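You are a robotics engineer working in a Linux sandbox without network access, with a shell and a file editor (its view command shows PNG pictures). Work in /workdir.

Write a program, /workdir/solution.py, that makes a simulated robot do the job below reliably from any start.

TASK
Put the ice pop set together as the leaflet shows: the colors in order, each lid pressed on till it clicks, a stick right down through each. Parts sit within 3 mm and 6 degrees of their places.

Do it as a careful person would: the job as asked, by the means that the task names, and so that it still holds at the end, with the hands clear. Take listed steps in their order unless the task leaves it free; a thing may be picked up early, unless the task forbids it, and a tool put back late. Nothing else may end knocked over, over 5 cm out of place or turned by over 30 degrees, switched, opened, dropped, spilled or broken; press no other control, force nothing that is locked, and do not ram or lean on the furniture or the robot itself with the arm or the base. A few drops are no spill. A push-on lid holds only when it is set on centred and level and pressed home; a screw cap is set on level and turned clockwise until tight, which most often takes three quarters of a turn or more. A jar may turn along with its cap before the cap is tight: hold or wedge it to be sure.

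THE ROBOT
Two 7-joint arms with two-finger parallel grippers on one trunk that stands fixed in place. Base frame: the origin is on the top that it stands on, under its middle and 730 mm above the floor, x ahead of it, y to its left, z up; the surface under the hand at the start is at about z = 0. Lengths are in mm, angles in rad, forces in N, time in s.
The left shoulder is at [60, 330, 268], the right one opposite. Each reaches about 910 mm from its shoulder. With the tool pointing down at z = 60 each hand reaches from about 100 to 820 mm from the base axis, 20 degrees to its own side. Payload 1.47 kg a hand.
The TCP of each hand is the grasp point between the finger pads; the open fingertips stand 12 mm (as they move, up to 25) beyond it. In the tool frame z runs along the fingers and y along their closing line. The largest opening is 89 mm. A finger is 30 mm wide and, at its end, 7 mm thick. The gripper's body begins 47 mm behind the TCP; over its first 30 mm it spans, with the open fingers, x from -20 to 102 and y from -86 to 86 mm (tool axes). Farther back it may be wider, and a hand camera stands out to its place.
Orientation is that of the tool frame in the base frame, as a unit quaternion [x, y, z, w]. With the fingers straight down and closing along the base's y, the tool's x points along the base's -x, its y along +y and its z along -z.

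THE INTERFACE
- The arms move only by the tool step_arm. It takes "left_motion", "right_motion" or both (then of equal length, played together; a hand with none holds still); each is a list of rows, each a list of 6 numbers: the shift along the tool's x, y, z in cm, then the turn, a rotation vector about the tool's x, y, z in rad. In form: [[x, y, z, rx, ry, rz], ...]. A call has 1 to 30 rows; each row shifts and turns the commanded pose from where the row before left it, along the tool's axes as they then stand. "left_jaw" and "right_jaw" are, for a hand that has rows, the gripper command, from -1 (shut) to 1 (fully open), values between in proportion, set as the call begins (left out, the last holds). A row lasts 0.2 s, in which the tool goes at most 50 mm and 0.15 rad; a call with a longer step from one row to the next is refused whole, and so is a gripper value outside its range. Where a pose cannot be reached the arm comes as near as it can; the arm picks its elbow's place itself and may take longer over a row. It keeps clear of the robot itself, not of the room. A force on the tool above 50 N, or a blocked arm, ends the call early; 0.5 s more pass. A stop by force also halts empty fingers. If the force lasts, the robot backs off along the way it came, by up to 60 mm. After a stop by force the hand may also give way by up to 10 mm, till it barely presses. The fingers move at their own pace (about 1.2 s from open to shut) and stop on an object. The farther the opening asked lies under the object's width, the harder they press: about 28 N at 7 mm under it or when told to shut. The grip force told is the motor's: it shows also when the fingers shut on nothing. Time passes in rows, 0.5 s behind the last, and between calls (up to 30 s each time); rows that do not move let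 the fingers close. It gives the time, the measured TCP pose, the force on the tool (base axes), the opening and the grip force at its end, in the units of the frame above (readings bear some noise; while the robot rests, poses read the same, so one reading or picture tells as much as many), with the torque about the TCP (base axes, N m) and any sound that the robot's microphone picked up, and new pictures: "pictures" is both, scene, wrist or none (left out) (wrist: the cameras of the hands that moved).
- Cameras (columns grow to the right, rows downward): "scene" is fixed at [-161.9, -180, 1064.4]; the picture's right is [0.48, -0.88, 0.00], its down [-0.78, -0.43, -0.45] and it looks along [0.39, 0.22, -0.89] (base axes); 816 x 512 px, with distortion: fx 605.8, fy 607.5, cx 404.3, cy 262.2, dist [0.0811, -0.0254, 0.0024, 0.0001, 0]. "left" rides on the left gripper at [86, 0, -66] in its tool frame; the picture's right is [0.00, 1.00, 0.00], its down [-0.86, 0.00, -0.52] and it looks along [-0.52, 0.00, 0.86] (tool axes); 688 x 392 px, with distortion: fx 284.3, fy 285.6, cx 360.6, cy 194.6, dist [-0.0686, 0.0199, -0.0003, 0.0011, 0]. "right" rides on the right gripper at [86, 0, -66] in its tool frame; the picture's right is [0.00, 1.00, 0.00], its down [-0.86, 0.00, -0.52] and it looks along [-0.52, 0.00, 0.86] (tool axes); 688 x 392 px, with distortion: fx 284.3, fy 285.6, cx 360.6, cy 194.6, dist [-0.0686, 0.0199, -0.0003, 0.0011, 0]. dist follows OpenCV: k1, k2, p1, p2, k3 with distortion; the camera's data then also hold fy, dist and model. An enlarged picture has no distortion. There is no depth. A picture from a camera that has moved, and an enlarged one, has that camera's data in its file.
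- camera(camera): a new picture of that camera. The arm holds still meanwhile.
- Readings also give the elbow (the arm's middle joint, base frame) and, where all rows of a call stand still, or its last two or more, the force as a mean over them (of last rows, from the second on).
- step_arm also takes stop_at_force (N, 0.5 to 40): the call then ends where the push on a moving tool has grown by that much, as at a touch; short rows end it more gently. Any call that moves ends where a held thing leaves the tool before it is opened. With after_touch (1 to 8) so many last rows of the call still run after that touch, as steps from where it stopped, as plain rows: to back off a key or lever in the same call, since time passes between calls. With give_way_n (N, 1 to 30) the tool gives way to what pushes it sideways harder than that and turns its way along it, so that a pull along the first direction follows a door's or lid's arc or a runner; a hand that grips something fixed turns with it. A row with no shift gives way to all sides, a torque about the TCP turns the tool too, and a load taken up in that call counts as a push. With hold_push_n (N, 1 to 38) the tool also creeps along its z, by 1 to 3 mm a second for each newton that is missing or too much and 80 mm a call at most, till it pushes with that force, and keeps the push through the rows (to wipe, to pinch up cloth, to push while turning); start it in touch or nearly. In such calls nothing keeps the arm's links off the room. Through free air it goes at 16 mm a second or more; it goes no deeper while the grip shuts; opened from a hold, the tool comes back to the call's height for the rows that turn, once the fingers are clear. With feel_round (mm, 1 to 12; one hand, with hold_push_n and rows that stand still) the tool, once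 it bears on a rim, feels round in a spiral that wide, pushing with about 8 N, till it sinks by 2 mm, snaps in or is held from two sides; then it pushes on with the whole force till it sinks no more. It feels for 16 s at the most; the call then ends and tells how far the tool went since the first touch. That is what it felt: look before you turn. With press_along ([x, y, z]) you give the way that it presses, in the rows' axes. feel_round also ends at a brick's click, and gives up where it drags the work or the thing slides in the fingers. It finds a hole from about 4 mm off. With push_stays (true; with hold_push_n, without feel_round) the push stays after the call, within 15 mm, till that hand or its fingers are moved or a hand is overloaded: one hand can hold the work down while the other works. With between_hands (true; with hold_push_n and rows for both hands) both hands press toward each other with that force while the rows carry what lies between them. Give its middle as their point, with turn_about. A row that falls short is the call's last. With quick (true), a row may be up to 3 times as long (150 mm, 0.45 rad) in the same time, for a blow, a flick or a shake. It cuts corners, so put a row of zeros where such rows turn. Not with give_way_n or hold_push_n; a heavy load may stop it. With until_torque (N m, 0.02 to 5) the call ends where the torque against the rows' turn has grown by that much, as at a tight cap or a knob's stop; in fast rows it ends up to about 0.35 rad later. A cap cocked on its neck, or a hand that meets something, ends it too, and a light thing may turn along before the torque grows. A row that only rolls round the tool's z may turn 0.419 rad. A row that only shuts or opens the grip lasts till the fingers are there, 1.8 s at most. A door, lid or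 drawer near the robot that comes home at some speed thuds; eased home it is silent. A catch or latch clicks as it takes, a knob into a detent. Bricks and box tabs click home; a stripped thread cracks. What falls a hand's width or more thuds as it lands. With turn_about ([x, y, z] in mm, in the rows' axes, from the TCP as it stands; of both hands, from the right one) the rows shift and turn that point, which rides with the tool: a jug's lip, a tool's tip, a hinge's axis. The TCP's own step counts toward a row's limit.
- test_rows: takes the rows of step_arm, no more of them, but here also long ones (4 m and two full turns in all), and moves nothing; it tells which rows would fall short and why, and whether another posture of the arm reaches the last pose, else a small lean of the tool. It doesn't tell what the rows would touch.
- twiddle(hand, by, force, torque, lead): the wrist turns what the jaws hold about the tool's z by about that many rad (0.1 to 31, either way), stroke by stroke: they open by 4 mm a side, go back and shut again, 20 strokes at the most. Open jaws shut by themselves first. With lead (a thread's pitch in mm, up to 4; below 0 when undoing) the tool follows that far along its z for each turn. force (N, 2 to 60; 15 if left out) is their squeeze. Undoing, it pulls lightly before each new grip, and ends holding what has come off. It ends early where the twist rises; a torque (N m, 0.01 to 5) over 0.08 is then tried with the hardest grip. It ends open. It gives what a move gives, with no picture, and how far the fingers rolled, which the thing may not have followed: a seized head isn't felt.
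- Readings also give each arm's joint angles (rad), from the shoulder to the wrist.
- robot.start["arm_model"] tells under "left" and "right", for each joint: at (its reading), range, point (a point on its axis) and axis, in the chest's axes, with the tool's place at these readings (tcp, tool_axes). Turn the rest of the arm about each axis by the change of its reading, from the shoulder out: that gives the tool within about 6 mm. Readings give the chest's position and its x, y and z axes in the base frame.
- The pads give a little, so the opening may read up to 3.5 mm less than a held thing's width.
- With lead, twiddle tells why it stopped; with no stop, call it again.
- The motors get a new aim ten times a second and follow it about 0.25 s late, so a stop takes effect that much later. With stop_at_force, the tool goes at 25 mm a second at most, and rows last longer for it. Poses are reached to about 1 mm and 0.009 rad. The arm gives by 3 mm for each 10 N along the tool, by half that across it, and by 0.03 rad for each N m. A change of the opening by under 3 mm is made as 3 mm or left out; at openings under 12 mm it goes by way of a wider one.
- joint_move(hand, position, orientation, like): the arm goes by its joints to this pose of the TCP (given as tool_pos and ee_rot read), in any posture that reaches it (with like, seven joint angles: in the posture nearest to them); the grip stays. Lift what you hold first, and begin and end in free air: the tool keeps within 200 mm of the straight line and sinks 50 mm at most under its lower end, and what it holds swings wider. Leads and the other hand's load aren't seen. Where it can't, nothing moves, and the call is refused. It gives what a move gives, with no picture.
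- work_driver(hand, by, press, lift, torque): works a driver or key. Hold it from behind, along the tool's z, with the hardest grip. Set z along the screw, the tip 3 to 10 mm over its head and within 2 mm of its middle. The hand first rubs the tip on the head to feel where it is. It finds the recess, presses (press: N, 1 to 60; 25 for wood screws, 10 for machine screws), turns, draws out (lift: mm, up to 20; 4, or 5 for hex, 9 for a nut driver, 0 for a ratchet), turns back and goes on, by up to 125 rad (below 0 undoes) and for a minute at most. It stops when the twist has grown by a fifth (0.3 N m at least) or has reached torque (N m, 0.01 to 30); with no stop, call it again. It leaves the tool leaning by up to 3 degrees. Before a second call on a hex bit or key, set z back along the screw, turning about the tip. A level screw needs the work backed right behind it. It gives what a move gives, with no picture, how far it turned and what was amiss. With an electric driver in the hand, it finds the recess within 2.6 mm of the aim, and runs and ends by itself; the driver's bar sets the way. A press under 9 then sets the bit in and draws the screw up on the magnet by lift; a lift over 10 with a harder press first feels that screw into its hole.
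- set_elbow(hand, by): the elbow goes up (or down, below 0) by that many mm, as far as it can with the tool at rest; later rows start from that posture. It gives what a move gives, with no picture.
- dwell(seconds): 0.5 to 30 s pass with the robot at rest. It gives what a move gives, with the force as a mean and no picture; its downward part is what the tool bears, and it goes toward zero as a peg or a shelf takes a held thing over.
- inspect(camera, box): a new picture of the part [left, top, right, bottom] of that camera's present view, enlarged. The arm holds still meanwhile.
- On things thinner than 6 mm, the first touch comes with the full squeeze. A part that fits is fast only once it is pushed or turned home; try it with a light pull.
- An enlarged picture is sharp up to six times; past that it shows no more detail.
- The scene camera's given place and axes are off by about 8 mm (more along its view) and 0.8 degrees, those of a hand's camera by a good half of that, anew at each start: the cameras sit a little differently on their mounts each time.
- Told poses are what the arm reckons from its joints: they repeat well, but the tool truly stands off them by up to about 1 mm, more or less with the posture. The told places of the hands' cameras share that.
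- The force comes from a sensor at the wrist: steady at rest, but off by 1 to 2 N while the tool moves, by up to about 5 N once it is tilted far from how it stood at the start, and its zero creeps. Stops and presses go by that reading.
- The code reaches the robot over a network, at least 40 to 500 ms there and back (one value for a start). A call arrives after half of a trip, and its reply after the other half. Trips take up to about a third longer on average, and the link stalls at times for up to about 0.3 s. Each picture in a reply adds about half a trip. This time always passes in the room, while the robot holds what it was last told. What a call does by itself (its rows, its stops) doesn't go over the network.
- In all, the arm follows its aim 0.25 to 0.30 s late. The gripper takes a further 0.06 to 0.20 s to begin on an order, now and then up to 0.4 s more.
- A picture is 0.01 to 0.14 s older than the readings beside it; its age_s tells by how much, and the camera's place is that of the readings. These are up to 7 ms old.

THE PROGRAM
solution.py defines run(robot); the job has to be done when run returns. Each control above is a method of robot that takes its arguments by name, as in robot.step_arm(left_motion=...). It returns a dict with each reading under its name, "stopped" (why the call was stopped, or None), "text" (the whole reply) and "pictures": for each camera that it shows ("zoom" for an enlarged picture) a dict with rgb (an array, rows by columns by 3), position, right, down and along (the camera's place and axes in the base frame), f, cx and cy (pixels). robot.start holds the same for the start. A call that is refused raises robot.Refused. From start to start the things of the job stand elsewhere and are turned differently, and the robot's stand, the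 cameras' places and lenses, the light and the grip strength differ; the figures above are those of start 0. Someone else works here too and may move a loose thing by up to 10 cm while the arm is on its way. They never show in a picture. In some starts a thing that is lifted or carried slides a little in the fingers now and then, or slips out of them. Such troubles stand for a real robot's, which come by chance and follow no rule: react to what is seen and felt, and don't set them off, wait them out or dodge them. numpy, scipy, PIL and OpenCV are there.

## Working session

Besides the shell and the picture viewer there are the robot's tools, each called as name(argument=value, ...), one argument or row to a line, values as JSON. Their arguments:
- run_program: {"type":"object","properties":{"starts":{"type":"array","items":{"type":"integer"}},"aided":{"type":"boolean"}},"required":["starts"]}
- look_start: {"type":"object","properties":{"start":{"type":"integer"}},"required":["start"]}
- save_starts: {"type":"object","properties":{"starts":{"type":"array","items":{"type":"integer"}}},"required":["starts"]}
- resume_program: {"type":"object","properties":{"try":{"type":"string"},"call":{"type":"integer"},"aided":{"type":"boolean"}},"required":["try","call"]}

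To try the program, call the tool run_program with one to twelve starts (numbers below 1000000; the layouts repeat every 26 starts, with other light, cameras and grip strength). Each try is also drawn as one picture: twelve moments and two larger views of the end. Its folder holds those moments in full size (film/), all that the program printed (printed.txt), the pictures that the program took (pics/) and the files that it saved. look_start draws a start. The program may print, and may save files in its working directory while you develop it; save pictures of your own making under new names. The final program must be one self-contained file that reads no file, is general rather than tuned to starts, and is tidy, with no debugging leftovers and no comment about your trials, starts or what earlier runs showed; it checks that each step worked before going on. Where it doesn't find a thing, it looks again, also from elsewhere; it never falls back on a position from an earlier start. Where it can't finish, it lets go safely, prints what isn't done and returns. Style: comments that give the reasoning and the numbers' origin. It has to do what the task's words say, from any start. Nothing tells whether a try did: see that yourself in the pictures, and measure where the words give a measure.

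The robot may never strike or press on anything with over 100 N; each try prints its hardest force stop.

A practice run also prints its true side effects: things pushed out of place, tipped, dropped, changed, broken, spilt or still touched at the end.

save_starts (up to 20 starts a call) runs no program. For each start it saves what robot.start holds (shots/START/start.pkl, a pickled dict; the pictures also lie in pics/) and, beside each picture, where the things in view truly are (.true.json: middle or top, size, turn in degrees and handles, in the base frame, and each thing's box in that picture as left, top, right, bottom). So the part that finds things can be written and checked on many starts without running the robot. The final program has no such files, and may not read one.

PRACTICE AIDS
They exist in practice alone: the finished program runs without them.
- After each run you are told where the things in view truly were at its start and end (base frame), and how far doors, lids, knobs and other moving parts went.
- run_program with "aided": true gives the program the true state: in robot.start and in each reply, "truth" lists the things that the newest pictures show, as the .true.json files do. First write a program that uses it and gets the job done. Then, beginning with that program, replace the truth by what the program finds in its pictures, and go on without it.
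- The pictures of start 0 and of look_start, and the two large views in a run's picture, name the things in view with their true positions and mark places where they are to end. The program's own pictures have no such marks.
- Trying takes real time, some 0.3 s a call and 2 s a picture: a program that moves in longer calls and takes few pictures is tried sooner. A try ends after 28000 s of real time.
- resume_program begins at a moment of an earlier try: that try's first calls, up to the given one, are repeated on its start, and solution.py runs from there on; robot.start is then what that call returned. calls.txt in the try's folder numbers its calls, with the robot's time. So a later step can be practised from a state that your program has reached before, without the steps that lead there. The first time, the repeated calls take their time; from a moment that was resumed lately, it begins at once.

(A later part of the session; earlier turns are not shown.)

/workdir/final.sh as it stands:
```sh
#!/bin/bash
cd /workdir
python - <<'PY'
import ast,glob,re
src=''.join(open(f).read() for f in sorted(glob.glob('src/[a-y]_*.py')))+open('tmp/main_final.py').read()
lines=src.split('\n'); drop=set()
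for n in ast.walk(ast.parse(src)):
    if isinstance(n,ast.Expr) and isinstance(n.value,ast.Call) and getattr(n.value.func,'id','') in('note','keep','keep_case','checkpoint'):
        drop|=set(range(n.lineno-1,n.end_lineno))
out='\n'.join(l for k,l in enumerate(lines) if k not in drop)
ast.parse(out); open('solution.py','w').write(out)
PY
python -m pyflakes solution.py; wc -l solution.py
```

```bash
cd /workdir && sed -n 1800,2200p tmp/final_a.py
```

```text
Plan = collections.namedtuple("Plan", "cost arm grip start pick place seat", defaults=(None, None))


class Planner(Survey):
    """Plans how a part gets to its seat."""

    def __init__(self, robot):
        super().__init__(robot)
        self.failed = []            # (arm, tool pose) that did not work

    def approach(self, arm, grip, part, pose, rise, but=(), slant=0.0):
        """The cost and tool pose of the best way to come down on a part that lies so, of those
        that its symmetry allows."""
        tools = np.array([pose @ frame(yaw=turn) @ grip.tool
                          for turn in np.arange(0, 360, part.shape.period or 15)])
        tools = [tool for tool in tools if tool[2, 2] < -0.3 and abs(tool[2, 1]) < 0.35 + 0.37 * grip.tight
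                 and not any(who is arm and distance(tool, bad) < 25 and angle_between(tool, bad) < 20
                             for who, bad in self.failed)]
        if not tools:
            return np.inf, None
        joints, reached = self.reach(arm, [shifted(tool, height * way_up(tool, slant)) for tool in tools
                                           for height in (0, 15, rise / 2, rise)])
        joints, reached = joints.reshape(-1, 4, 7), reached.reshape(-1, 4).all(1)
        reached &= abs(np.diff(joints, axis=1)).max((1, 2)) < 0.8
        if not reached.any():
            return np.inf, None
        tools, joints, kin = np.array(tools)[reached], joints[reached], arm.kinematics
        room = self.room(arm, grip.opening, [part, *but], floor=0.0)
        clear = room.clearance(joints.reshape(-1, 7), True).reshape(-1, 4)
        if slant:
            laden = self.room(arm, grip.width, [part], load_balls(part.shape, inverse(grip.tool)), floor=0.0)
            clear[:, 2] = np.minimum(clear[:, 2], laden.clearance(joints[:, 2]))
        slack = np.minimum(joints - kin.low, kin.high - joints).min((1, 2))
        costs = (np.where(clear.min(1) > 2, np.maximum(20 - clear, 0).sum(1) / 2, np.inf)
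                 + 40 * np.maximum(0.3 - slack, 0) + 20 * np.maximum(1.1 - joints[..., 3].min(1), 0)
                 + 40 * abs(tools[:, 2, 1]) + abs(joints[:, 0, 6] - arm.joints[6]) / 4)
        for k in costs.argsort()[:np.isfinite(costs).sum()]:
            # The plate is thin enough to lie between those four heights.
            between = np.linspace(joints[k, :-1], joints[k, 1:], 6)[1:-1].reshape(-1, 7)
            if clear[k].min() > 20 or room.clearance(between, True).min() > 1:
                return costs[k], tools[k]
        return np.inf, None

    def comes_free(self, part, pose, up):
        """Whether the part passes everything on that way up, but for what it stands in."""
        points = carry(pose, np.linspace(part.shape.corners, part.shape.middle, 6))
        others = [thing for thing in self.known(part) + self.fixed
                  if Solids([thing]).distance(points, 1).min() > -4]
        gaps = Solids(others).distance(np.array([points + height * up for height in range(0, 100, 5)]), 1)
        return gaps.min() > min(gaps[0].min(), 0) - 2.5

    def ways_to(self, part, pose, tight=False):
        """The first half of a plan for each way to take the part from that pose, best first."""
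        starts = [pose]
        if part.shape is STICK and lean_of(pose) > 45:      # either end may become its top
            starts.append(restated(STICK, pose, reverse=True))
        choices = GRIPS[part.shape] + (TIGHT_GRIPS[part.shape] if tight else [])
        ways = []
        for start, arm, grip in itertools.product(starts, self.arms, choices):
            if abs(lean_of(start) - grip.lean) < 75:
                cost, tool = self.approach(arm, grip, part, start, CRUISE, slant=grip.slant)
                if np.isfinite(cost) and (pose is not part.pose or part.former is None
                                          or self.comes_free(part, start, way_up(tool, grip.slant))):
                    ways.append(Plan(cost + grip.cost, arm, grip, start, tool))
        return sorted(ways, key=lambda way: way.cost)

    def approach_seat(self, arm, grip, part, seat):
        """Like approach, for the seat. A part that lay on its side is first stood on the table, to be
        taken anew where the camera sees it well; a stick alone cannot stand. A slanting grip is a last
        resort for a seat, and so is a tilted one for a lid, which level fingertips press most evenly."""
        pressed = part.shape is LID and bool(seat.supports)
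        if seat.supports and ((grip.lean and part.shape is not STICK) or (pressed and grip.width > 16)):
            return np.inf, None
        cost, tool = self.approach(arm, grip, part, seat.release, seat.rise, seat.supports * pressed)
        return cost + 80 * bool(seat.supports and grip.slant) + 60 * bool(pressed and grip.tilt), tool

    def plan(self, part, ways, seat):
        """The best plan to take the part to the seat in one of these ways; None if there is none."""
        best = None
        for way in ways:
            if not (best and best.cost < way.cost):
                cost, place = self.approach_seat(way.arm, way.grip, part, seat)
                if way.cost + cost < (best.cost if best else np.inf):
                    best = way._replace(cost=way.cost + cost, place=place, seat=seat)
        return best

    def free_spots(self, part, lean=0.0):
        """Seats on the table with room round them, those nearest to the part and tray first."""
        spots = grid(range(-100, 640, 30), range(-660, 661, 30), [0])
        yaws = np.arange(0, 360 if lean > 10 else part.shape.period or 1, 45)
        # Its footprint is taken for a row of discs.
        half = abs(carry(part.shape.lying(lean), part.shape.corners)).max(0) * (1, 1, 0)
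        radius = half[:2].min()
        spine = np.linspace(-1, 1, 1 + 2 * int(half.max() / radius))[:, None] * np.maximum(half - radius, 0)
        discs = spots[:, None, None] + [carry(frame(15 * UP, yaw), spine) for yaw in yaws]
        room = Solids(self.known(part) + self.fixed).distance(discs, radius + 70)
        for normal, place, _ in self.sides:
            room = np.minimum(room, place - discs @ normal - 30)
        room = room.min(2) - radius
        detour = sum(np.linalg.norm(spots - thing.pose[:3, 3], axis=1) for thing in (part, self.tray))
        chosen = []
        for k in np.argsort(detour / 8 - np.minimum(room.max(1), 70)):
            if room[k].max() > 25 and all(np.linalg.norm(spots[k] - spots[other]) > 60 for other in chosen):
                chosen.append(k)
        return [spot_for(part, frame(spots[k], yaw), lean) for k in chosen[:25] for yaw in yaws[room[k] > 25]]

    def route(self, part, seat):
        """The next move toward the seat; None if there is none. Where no one grip serves both
        ends, that is a move to a free spot from which another grip, or the other hand, goes on.
        A part that cannot be set upright from where it lies is first laid down elsewhere."""
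        ways = self.ways_to(part, part.pose)
        best = self.plan(part, ways, seat)
        lowest = best.cost if best else np.inf
        upright = LID_TIPS_BACK if part.shape is LID and lean_of(part.pose) > 75 else 0
        leans = [upright] * (part.shape is not STICK)
        if part.shape is STICK or lean_of(part.pose) > 10:
            leans += FALLEN[part.shape][:1]
        for lean in leans if ways else ():
            for count, stop in enumerate(self.free_spots(part, lean) if lean == upright or not best else ()):
                if lowest < 40 + 4 * count:
                    break
                goal = seat
                if lean != upright and part.shape is not STICK:
                    goal = spot_for(part, stop.pose @ inverse(part.shape.lying(lean)), upright)
                first = self.plan(part, ways, stop)
                second = first and self.plan(part, self.ways_to(part, stop.pose), goal)
                if second and first.cost + second.cost + 30 < lowest:
                    best, lowest = first, first.cost + second.cost + 30
        return best

    def clear_away(self, thing, parts):
        """A plan that takes the thing out into the open, away from these parts, and lays it down
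        as it lay or in the nearest way that it can rest; None if there is none. Where the hand
        cannot lay a fallen part down squarely, the plan has no seat, and that is left to its feel."""
        ways = self.ways_to(thing, thing.pose, tight=True)
        if not ways:
            return None
        now = lean_of(thing.pose)
        rest = min([0] + FALLEN[thing.shape], key=lambda lean: abs(lean - now))
        for lean in [rest] + [now] * int(thing.shape is not PLATE and min(now, 3 * abs(now - rest)) > 45):
            for spot in self.free_spots(thing, lean):
                if min(distance(spot.pose, part.pose) for part in parts) > 130 + thing.shape.radius:
                    if plan := self.plan(thing, ways, spot):
                        return plan
        return ways[0] if now > 10 and thing in parts else None

    def neighbours(self, parts):
        """These parts and the loose ones near them, the nearest first."""
        nearness = {thing: min(distance(thing.pose, part.pose) for part in parts) for thing in self.known()
                    if thing.shape in FALLEN and not (thing.seated or thing.base)}
        return [thing for thing in sorted(nearness, key=nearness.get)
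                if nearness[thing] < 100 + thing.shape.radius]


# ---------------------------------------------------------------------------------------------
# Handling: measuring a part and its seat, picking it up and setting it in
# ---------------------------------------------------------------------------------------------

GOOD_FIT = 0.4          # share of a part's edge found in the picture; wrong places stay under 0.3
TOUCH = 5.0             # N; the force sensor errs by up to 3 N while the tool moves
SLIDE = 14.0            # the most that a part is taken to have slid down in the hand unseen
SIDEWAYS_GIVE = 0.15    # mm/N, the arm's give across the tool
# A part that meets the rim of its seat is tried again at these offsets, times the width of the range
# in which it goes in. They reach farthest along the hand's heading, where the camera judges worst.
PROBES = np.array([(0, 0, 0), (1, 0, 0), (-1, 0, 0), (0, 0.7, 0), (0, -0.7, 0), (2, 0, 0), (-2, 0, 0)])
CATCH = {STAND: 2.5, PLATE: 2.0, MOLD: 6.0, LID: 1.3, STICK: 3.0}


def landmarks(thing, near):
    """Points on the thing's edges; on a large thing only those close to that point."""
    loops = [loop for _, loop in thing.shape.marks] + [thing.shape.corners]
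    points = carry(thing.pose, np.vstack(loops))
    if thing.shape.radius > 100:
        points = points[np.linalg.norm((points - near)[:, :2], axis=1) < 70]
    return points[::1 + len(points) // 60]


def lowest_point(tool, gap):
    return finger_shape(gap).bottom(tool)


class Handler(Planner):
    """Moves one part at a time."""

    # Measuring ---------------------------------------------------------------------------------

    def visible(self, arm, pose, thing, points):
        """The share of these points of the thing that the camera sees with the tool at that pose."""
        view = arm.view.with_gap(arm.gap).from_tool(pose)
        if thing.shape is PLATE and unit(carry(inverse(thing.pose), view.eye))[2] < 0.25:
            return 0.0      # the edges that are fitted all lie on its top
        others = self.known(thing, arm.load) + self.fixed
        held = [arm.load.at(pose @ arm.load.grip)] if arm.load else []
        seen = view.sees(points, Solids(others + held), 6)
        # A stick has no outline against another.
        alike = Solids([other for other in self.sticks if other in others and thing.shape is STICK])
        return (seen & ~alike.hide(points, 2 * points - view.eye, margin=5)).mean()

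    def backdrop(self, arm, pose):
        """The share of the load's outline that has bare table behind it with the tool at that pose."""
        eye = (pose @ TOOL_TO_CAMERA)[:3, 3]
        corners = carry(pose @ arm.load.grip, arm.load.shape.corners[::3])
        points = np.linspace(corners, corners.mean(0), 3).reshape(-1, 3)
        ground = eye + (points - eye) * eye[2] / np.maximum(eye[2] - points[:, 2:], 40)
        hidden = Solids(self.known(arm.load) + self.fixed).hide(ground * (1, 1, 0), eye, 10, margin=12)
        return ((self.overhang(ground) == 0) & ~hidden).mean()

    def vantages(self, arm, pose, worth):
        """Takes the hand to the place near that pose that is worth the most, and then to two others
        if asked. The tool keeps its direction, so that the arm errs there much as at the pose."""
        heading = frame(yaw=yaw_of(pose) + 180)[:3, :3]
        shifts = grid((-100, -50, 0, 35, 70, 110), (0, -70, 70), (0, 50, 110))
        poses = np.array([shifted(pose, heading @ shift) for shift in shifts])
        joints, reached = self.reach(arm, poses)
        load = load_balls(arm.load.shape, arm.load.grip) if arm.load else ()
        clear = self.room(arm, arm.gap, load=load).clearance(joints)
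        merits = np.full(len(poses), -np.inf)
        for k in np.flatnonzero(reached & (clear > 4)):
            merits[k] = worth(poses[k]) - np.linalg.norm(shifts[k]) / 700 - max(14 - clear[k], 0) / 40
        for _ in range(3):
            best = merits.argmax()
            if not np.isfinite(merits[best]):
                return
            merits[np.linalg.norm(shifts - shifts[best], axis=1) < 60] = -np.inf
            try:
                self.go(arm, poses[best])
            except Blocked:
                continue
            yield

    def observe(self, arm, pose, thing, points):
        """Measures a resting thing from that pose, or from as near it as shows these points."""
        trouble = Blocked(f"the {arm.hand} hand cannot get a view of the {thing.name}")
        for _ in self.vantages(arm, pose, lambda tool: min(self.visible(arm, tool, thing, points), 0.85)):
            if self.measure_resting(arm, thing, points):
                return
            trouble = Missing(thing)
        raise trouble

    def measure(self, arm, thing, points, trials, about):
        """Fits the thing to an enlarged picture of these points; None if it is not there. A trial
        is (handicap, spread): one picture leaves some motions open, so an unlikely one has to fit
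        clearly better."""
        view = self.zoom(arm, points, 12)
        others = Solids(self.known(thing) + self.links(arm))
        # A part that has fallen into the tray lies in the rack's shade, and shows less of its edge.
        best, lead = None, GOOD_FIT - 0.1 * self.in_tray(thing)
        for handicap, spread in trials if view else ():
            if lead < 1 - handicap:
                pose, share = fit([view], thing, others, spread, about)
                if thing.shape is STICK:    # the block's grain passes for up to 0.7 of one, but is darker
                    share -= 0.35 * (1 - painted(view, thing.at(pose), others))
                if share - handicap > lead:
                    best, lead = pose, share - handicap
        return best

    def measure_resting(self, arm, thing, points):
        """Measures a thing that rests on the table or in the rack, so that its height is known.
        Tells whether it is there."""
        standing = lean_of(thing.pose) < 10
        turn = 1.0 if thing.shape.radius > 100 else 2.5 * (bool(thing.shape.period) or not standing)
        lean = 1.5 * (thing.shape is STICK and standing)        # sticks stand loosely in their holes
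        about = frame(points[points[:, 2] > np.median(points[:, 2]) - 1].mean(0), yaw_of(thing.pose))
        # Upright, these show 0.65 of their edge or more; a stand that has tipped still passes for 0.45.
        more = 0.15 * (standing and thing.shape in (STAND, MOLD, LID))
        # The narrow trial is for faint edges next to strong ones, which draw the wide one away.
        trials = [(more, (4, 4, 0.3, lean, lean, turn)),
                  (more + 0.1, (1, 1, 0.3, lean / 2, lean / 2, turn / 2))]
        pose = self.measure(arm, thing, points, trials, about)
        # The plate's holes repeat, so a close look cannot tell how far it has been moved.
        if pose is None or (thing is self.plate and distance(pose, thing.pose) > 8):
            return False
        thing.pose = shifted(pose, (thing.pose[2, 3] - pose[2, 3]) * UP)
        return True

    def measure_load(self, arm, grip, near):
        """Finds how the part lies in the hand. The pads centre it and square it up between them,
        but it can slide and swing along them, downward above all. Edges behind it would pass for
        its own, so it is held over bare table for that."""
        part = arm.load
        turn = 0.7 * bool(part.shape.period)
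        swing = {PLATE: 0.6, STICK: 2.0}.get(part.shape, 1.0)
        drop = 0.5 if part.shape is STICK else 6.0      # a stick's slide looks like a swing; a touch tells
        trials = [(0, (0.8, 0.5, drop, 0.4, swing, turn)), (0.1, (3, 0.5, drop, 0.4, 4 * swing, turn)),
                  (0.15, (6, 0.5, 6, 0.4, 10 * swing, turn))]
        for _ in self.vantages(arm, near, lambda tool: self.backdrop(arm, tool)):
            self.check_load(arm, grip)
            pose = self.measure(arm, part, carry(part.pose, part.shape.corners), trials,
                                frame(carry(arm.pose, grip.pinch), yaw_of(arm.pose)))
            if pose is not None:
                part.pose, part.grip = pose, inverse(arm.pose) @ pose
                return
        raise Trouble(f"the {part.name} does not lie in the hand as it should")

    def check_load(self, arm, grip):
        if not grip.fits(arm.gap):
            raise Trouble(f"the {arm.hand} hand has no proper hold of the {arm.load.name}")

    # Moving near things ------------------------------------------------------------------------

    def align(self, arm, pose):
        """Goes to the pose, and takes up what the arm falls short of it."""
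        if not self.glide(arm, pose, stride=20.0, pause=2):
            raise Blocked(f"the {arm.hand} arm was stopped: {self.readings['stopped']}")
        if distance(arm.pose, pose) > 3 or angle_between(arm.pose, pose) > 2:
            raise Blocked(f"the {arm.hand} hand did not get to {np.round(pose[:3, 3])}")
        if np.linalg.norm(arm.pose[:2, 3] - pose[:2, 3]) > 0.7:
            self.glide(arm, pose, pause=2)

    def lower(self, arm, pose):
        """Straight down to the pose, or until it touches something; tells by how much it is short
        of the pose. A true touch stops the hand twice at the same height. The stop comes 0.3 s late,
        so the second try goes at half the pace."""
        height, stride = np.inf, 5.0
        while height - arm.pose[2, 3] > 1:
            height = arm.pose[2, 3]
            if self.glide(arm, pose, stride=stride, stop_at_force=TOUCH):
                break
            stride = 2.5
        return arm.pose[2, 3] - pose[2, 3]

    def raise_hand(self, arm, by, slant=0.0):
        self.glide(arm, shifted(arm.pose, by * way_up(arm.pose, slant)), stride=15.0, pause=2)

    def press(self, arm, force):
        """Presses straight down until a click or that force, and eases off. The arm gives sideways
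        under a load, which would drag the rack along, so the push grows in small steps, each of
        which takes that back."""
        def step(down):
            aim = shifted(line, (arm.pose[2, 3] - down - line[2, 3]) * UP)
            self.glide(arm, shifted(aim, SIDEWAYS_GIVE * (arm.force - zero) * (1, 1, 0)), pause=2)
            return (arm.force - zero)[2]

        line, zero = arm.pose, arm.force * (1, 1, 0)
        push = 0.0
        for _ in range(30):
            if self.clicked or push > force:
                break
            push = step(1.5)
        for _ in range(20):
            if push < 3:
                break
            push = step(-2.0)

    # Moving a part -----------------------------------------------------------------------------

    def grasp(self, part, plan, top):
        """Comes down on the part from above that height and shuts the jaws on it."""
        arm, grip, part.pose = plan.arm, plan.grip, plan.start
        hold = inverse(part.pose) @ plan.pick
        tips = lowest_point(plan.pick, grip.width)
        over = top + 6 - tips
        hover = max(over + 30, CRUISE + 10 - tips)
        up = way_up(plan.pick, grip.slant)
        self.set_jaws(arm, grip.opening)
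        self.observe(arm, shifted(plan.pick, hover * up), part, landmarks(part, part.middle))
        target = part.pose @ hold
        self.travel(arm, shifted(target, hover * up))
        if not self.can_glide(arm, target, shifted(target, CRUISE * up)):
            raise Blocked(f"the {arm.hand} hand cannot get down to the {part.name}")
        self.align(arm, shifted(target, over * up))
        # The last look comes from just above it: it may have been moved meanwhile.
        points = landmarks(part, part.middle)
        if self.visible(arm, arm.pose, part, points) > 0.4:
            if not self.measure_resting(arm, part, points):
                raise Missing(part)
            target = part.pose @ hold
            if distance(arm.pose, shifted(target, over * up)) > 2:
                self.align(arm, shifted(target, over * up))
        # A lying stick is so thin that the fingertips have to feel for what it lies on.
        feel = 2.0 * (part.shape is STICK and grip.lean > 0)
        short = self.lower(arm, shifted(target, -feel * UP))
        if short > 2 + feel:
            raise Blocked(f"the fingers met something on their way down to the {part.name}")
        if feel and self.readings["stopped"]:
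            self.raise_hand(arm, 0.8)
        self.glide(arm, gap=0, pause=2)
        if not grip.fits(arm.gap):
            self.glide(arm, gap=grip.opening, pause=2)
            raise Blocked(f"the fingers did not shut on the {part.name} as they should")
        part.grip = inverse(arm.pose) @ part.pose
        # Shutting has pushed it to the middle between the pads.
        part.grip[1, 3] -= carry(part.grip @ hold, grip.pinch)[1]

    def pick(self, part, plan):
        self.grasp(part, plan, part.shape.top(part.pose))
        plan.arm.load, part.former = part, part.pose
        self.raise_hand(plan.arm, CRUISE, plan.grip.slant)
        part.base = None
        self.check_load(plan.arm, plan.grip)

    def seated_tool(self, arm, seat):
        """The tool's pose with its load in the seat, turned as little as its symmetry allows."""
        part = arm.load
        turn = yaw_of(inverse(seat.release) @ part.pose)
        if part.shape.period:
            turn -= wrapped(turn, part.shape.period)
        return seat.release @ frame(yaw=turn) @ inverse(part.grip)

    def insert(self, part, plan, probes):
        """Measures the supports with the hand that brings the part, and sets the part in."""
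```

```bash
cd /workdir && sed -n 2200,2470p tmp/final_a.py
```

```text
        """Measures the supports with the hand that brings the part, and sets the part in."""
        arm, seat = plan.arm, plan.seat
        above = shifted(plan.place, seat.rise * UP)
        for support in seat.supports:
            self.observe(arm, above, support, landmarks(support, seat.pose[:3, 3]))
        self.measure_load(arm, plan.grip, above)
        target = self.seated_tool(arm, seat)
        self.travel(arm, shifted(target, seat.rise * UP))
        if not self.can_glide(arm, target):
            raise Blocked(f"the {arm.hand} hand cannot take the {part.name} down")
        for offset in CATCH[part.shape] * PROBES[:probes if seat.supports else 1]:
            aim = shifted(target, carry(frame(yaw=yaw_of(target)), offset))
            self.align(arm, shifted(aim, (seat.depth + SLIDE) * UP))
            self.clicked = False    # the touch alone may already snap a lid on
            short = self.lower(arm, shifted(aim, -8 * UP)) - 8
            self.check_load(arm, plan.grip)
            # On a rim or a peg it stops at least 6 mm short; a stick, 58 mm.
            if -4 < short < (SLIDE if part.shape is STICK else 4):
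                if part.shape is LID and seat.supports:
                    self.press(arm, 35)
                    if not self.clicked:
                        raise Misfit(f"the {part.name} did not click")
                return
            slide = short - seat.depth
            if -5 < slide <= 2.5:       # it is on the rim, or on the bevel inside that
                self.raise_hand(arm, 6)
                continue
            if part.shape is STICK and seat.supports and short > SLIDE:
                slide = self.sound(arm, shifted(aim, (seat.depth + LID_DECK - LID_TOP) * UP))
            elif slide < 0:
                break
            # It has slid down in the hand by that much, and needs another look.
            part.grip = inverse(arm.pose) @ shifted(part.pose, -slide * UP)
            break
        raise Misfit(f"the {part.name} does not go into its place")

    def sound(self, arm, level):
        """How far a stick has slid down in the hand. With the tool at that level its tip should
        meet the lid's deck, which it feels for 15 mm aside, between the chimney and the edge."""
        beside = level @ frame((0, 15, 0))
        self.raise_hand(arm, max(level[2, 3] + 35 - arm.pose[2, 3], 15))
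        self.align(arm, shifted(beside, (arm.pose[2, 3] - beside[2, 3]) * UP))
        slide = self.lower(arm, shifted(beside, -20 * UP)) - 20
        return slide * bool(self.readings["stopped"])

    def place(self, part, plan):
        arm, seat = plan.arm, plan.seat
        for probes in (1, 3, len(PROBES)):
            try:
                self.insert(part, plan, probes)
                break
            except (Misfit, Missing) as trouble:
                if probes == len(PROBES) or not arm.load:
                    raise
                self.raise_load(arm, seat.pose[2, 3] + seat.rise)
                if isinstance(trouble, Missing):
                    self.find_again(trouble.thing)
                    plan = plan._replace(place=self.approach_seat(arm, plan.grip, part, seat)[1])
                    if plan.place is None or not (trouble.thing.seated or trouble.thing is self.tray):
                        raise Blocked(f"the {arm.hand} hand no longer reaches the place of the {part.name}")
        self.let_go(arm, plan.grip.width + 10)
        part.pose = frame((*part.pose[:2, 3], seat.pose[2, 3]), yaw_of(part.pose), lean_of(seat.pose))
        if seat.supports:
            part.seated, part.base = True, self.tray
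        points = landmarks(part, part.middle)
        if not (self.visible(arm, arm.pose, part, points) > 0.4 and self.measure_resting(arm, part, points)):
            self.observe(arm, arm.pose, part, points)
        # One picture hardly tells how far away a stick is; once in its lid, it stands where that does.
        astray = seat.supports and distance(part.pose, seat.pose) > (20 if part.shape is STICK else 8)
        if astray or (seat.supports and part.shape is STICK):
            part.pose = seat.pose
        if astray:
            raise Missing(part)

    def raise_load(self, arm, level):
        """Straight up, until the load's lowest point is at that level."""
        self.raise_hand(arm, max(level - arm.load.shape.bottom(arm.load.pose), 0))

    def let_go(self, arm, gap, top=0.0):
        """Opens the jaws, and goes straight up until the fingers are clear of what they held."""
        top = arm.load.shape.top(arm.load.pose) if arm.load else top
        arm.load = None
        self.glide(arm, gap=gap, pause=2)
        self.raise_hand(arm, max(max(top + 35, CRUISE + 10) - lowest_point(arm.pose, gap), 0))

    def put_aside(self, arm):
        """Sets the load down by feel, however it lies in the hand: on a free spot if the hand gets
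        to one, else where it is."""
        part = arm.load
        self.raise_load(arm, RACK_TOP)
        height = arm.pose[2, 3] - part.shape.bottom(part.pose)
        room = self.room(arm, arm.gap + 20, floor=0.0)
        spots = self.free_spots(part, lean_of(part.pose) * (part.shape is not PLATE))
        for spot, turn in itertools.product(spots, (0, 180)):
            # The hand keeps its tilt, and turns the part as the spot has it.
            tool = frame(yaw=yaw_of(spot.pose) + turn - yaw_of(part.pose)) @ shifted(arm.pose, -part.middle)
            tool = shifted(tool, carry(spot.pose, part.shape.middle))
            tool[2, 3] = height
            joints, reached = self.reach(arm, [tool, shifted(tool, CRUISE * UP)])
            if reached.all() and room.clearance(joints, True).min() > 2:
                with contextlib.suppress(Blocked):
                    self.go(arm, shifted(tool, CRUISE * UP))
                    break
        down = min(arm.pose[2, 3] - height + 25, lowest_point(arm.pose, arm.gap) - 2)
        self.lower(arm, shifted(arm.pose, -down * UP))
        self.let_go(arm, arm.gap + 20)


# ---------------------------------------------------------------------------------------------
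# The job
# ---------------------------------------------------------------------------------------------

LID_ON_MOLD = 71.0      # the height of a clicked lid's edge on its mold
MOLD_FLOOR = 4.0
MOVES = 12              # the most that one part is given, with relays and mishaps
# The plate's play on the pegs and a mold's in the plate add up to nearly 4 mm. Of the 3 mm allowed,
# the stick's play in the lid takes 0.5 and the measure's doubt as much again.
CENTRED = 1.7


class Assembly(Handler):
    """Works through the leaflet."""

    def steps(self):
        """The leaflet's steps, each as a list of (part, seat)."""
        yield [(stand, Seat([self.tray], frame((x, 0, TRAY_FLOOR)), SOCKET_TOP - TRAY_FLOOR))
               for stand, x in zip(self.stands, (-SOCKET_X, SOCKET_X))]
        yield [(self.plate, Seat(self.stands, frame(STAND_TOP * UP), PEG_TOP - STAND_TOP))]
        if self.plate.pose[:3, 0] @ self.tray.pose[:3, 0] < 0:
            self.plate.pose = self.plate.pose @ frame(yaw=180)
        hung = PLATE_TOP - COLLAR_UNDERSIDE
        yield [(mold, Seat([self.plate], frame((PITCH * (k - 2), 0, hung)), COLLAR_UNDERSIDE))
               for k, mold in enumerate(self.molds)]
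        yield [(lid, Seat([mold], frame(LID_ON_MOLD * UP), MOLD_TOP - LID_ON_MOLD))
               for lid, mold in zip(self.lids, self.molds)]
        below = LID_ON_MOLD - MOLD_FLOOR
        yield [(stick, Seat([lid], frame(-below * UP), LID_TOP + below))
               for stick, lid in zip(self.sticks, self.lids)]

    def still_to_do(self):
        """What is left of the first step that is not done."""
        left = ([(part, seat) for part, seat in step if not part.seated] for step in self.steps())
        return next(filter(None, left), [])

    def next_move(self, to_do):
        """(part, plan). What has fallen into the tray comes first, as it may be in the others' way.
        A part that cannot go on from where it is is taken out into the open. Where that cannot be
        done, ways that have failed are tried again, and then its neighbours moved."""
        parts = [part for part, _ in to_do]
        while True:
            for part, seat in sorted(to_do, key=lambda pair: not self.in_tray(pair[0])):
                if plan := self.route(part, seat) or (self.in_tray(part) and self.clear_away(part, [part])):
                    return part, plan
            stuck = [part for part in parts if not self.ways_to(part, part.pose)]
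            for thing in stuck if self.failed else self.neighbours(parts):
                if plan := self.clear_away(thing, parts):
                    return thing, plan
            if not self.failed:
                raise Blocked(f"no hand can take the {parts[0].name} to its place")
            self.failed.clear()

    def move(self, part, plan):
        """One move of a part. After a mishap the hand is emptied and the things are found again,
        so that the next move starts from what is truly there."""
        arm, tool = plan.arm, plan.pick
        try:
            self.pick(part, plan)
            if not plan.seat:
                self.put_aside(arm)
                raise Missing(part, "has been set down by feel")
            tool = plan.place
            self.place(part, plan)
        except Trouble as trouble:
            lost = [trouble.thing] if isinstance(trouble, Missing) else []
            if not isinstance(trouble, Dropped):
                self.failed.append((arm, tool))
            if arm.load:
                lost.append(part)
                with contextlib.suppress(Dropped):
                    self.put_aside(arm)
            self.let_go(arm, arm.gap + 10 * isinstance(trouble, Dropped))
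            if isinstance(trouble, Dropped) and distance(part.pose, part.former) < 40:
                part.pose, lost = part.former, []       # it has hardly left its place; the next look tells
            for thing in lost:
                self.find_again(thing)

    def assemble(self):
        self.floor = CRUISE - 15
        self.stands.sort(key=lambda stand: carry(inverse(self.tray.pose), stand.middle)[0])
        moves = collections.Counter()
        while to_do := self.still_to_do():
            part, plan = self.next_move(to_do)
            moves[part] += 1
            if moves[part] > MOVES:
                raise Trouble(f"the {part.name} would not go into its place")
            self.move(part, plan)
        self.centre_molds()

    def measure_set(self):
        """The way from each lid to its place over the tray. Lids and tray are measured in the same
        pictures, one picture at a time, so that the arm's errors cancel."""
        places = np.array([(PITCH * (k - 2), 0) for k in range(len(self.lids))])
        for arm in sorted(self.arms, key=lambda arm: arm.parked):
            sums, weights = np.zeros(places.shape), np.zeros(len(places))
            for view in self.circle(arm, self.tray):
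                (tray, trust), *lids = [
                    fit([view], thing, Solids(self.known(thing)), (3, 3, 0, 0, 0, bool(thing.shape.period)))
                    for thing in (self.tray, *self.lids)]
                weight = smoothstep(np.minimum([share for _, share in lids], trust), GOOD_FIT, 0.8)
                sums += weight[:, None] * [(inverse(tray) @ pose)[:2, 3] for pose, _ in lids]
                weights += weight
            if weights.min() > 1:
                return (places - sums / weights[:, None]) @ self.tray.pose[:3, :2].T
        raise Trouble("the finished set could not be measured")

    def centre_molds(self):
        """Pressing lids and feeding sticks in shifts the molds within their play. Each that is too
        far off is taken by its lid's chimney, with the stick between the fingers, and moved back."""
        for rounds_left in range(6, -1, -1):
            off = [(k, way) for k, way in enumerate(self.measure_set()) if np.linalg.norm(way) > CENTRED]
            if not off:
                return
            for k, way in off if rounds_left else ():
                with contextlib.suppress(Trouble):      # the next measure tells what has come of it
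                    # Each nudge drags the plate, and with it the other molds, along by about a tenth.
                    self.nudge(self.lids[k], self.molds[k], way / (0.9 + 0.1 * len(off)))
        raise Trouble("off their middles: " + ", ".join(
            f"the {self.molds[k].name} by {np.linalg.norm(way):.1f} mm" for k, way in off))

    def nudge(self, lid, mold, way):
        options = [(*self.approach(arm, grip, lid, lid.pose, CRUISE, [mold]), arm, grip)
                   for arm in self.arms for grip in GRIPS[LID] if not (grip.lean or grip.slant)]
        cost, tool, arm, grip = min(options, key=lambda each: each[0] + 10 * each[2].parked + each[3].cost)
        if not np.isfinite(cost):
            raise Blocked(f"no hand can get at the {lid.name}")
        try:
            self.grasp(lid, Plan(cost, arm, grip, lid.pose, tool), RACK_TOP)
            lid.pose = shifted(lid.pose, way)
            goal = lid.pose @ inverse(lid.grip)
            for _ in range(4):
                if np.linalg.norm((goal - arm.pose)[:2, 3]) > 0.4:
                    self.glide(arm, goal, pause=2)
        except Blocked:
            self.failed.append((arm, tool))
            raise
        finally:
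            self.let_go(arm, grip.opening, RACK_TOP)

    def withdraw(self):
        """Empties the hands and takes them away from the set."""
        for arm in sorted(self.arms, key=lambda arm: not arm.load):
            with contextlib.suppress(Trouble):
                if arm.load:
                    self.put_aside(arm)
                self.park(arm)


def run(robot):
    job = Assembly(robot)
    try:
        job.find_everything()
        job.assemble()
    except Trouble as trouble:
        print(f"Not finished: {trouble}.")
        parts = [*job.stands, job.plate, *job.molds, *job.lids, *job.sticks]
        print("Not in place:", ", ".join(part.name for part in parts if not part.seated) or "none")
    finally:
        job.withdraw()
```

```bash
cd /workdir && ./final.sh 2>/dev/null; cmp solution.py tmp/final_a.py && echo same; grep -n "open(\|pickle\|import os\|note(\|keep(\|checkpoint\|truth" solution.py
```

```text
2467 solution.py
same
```

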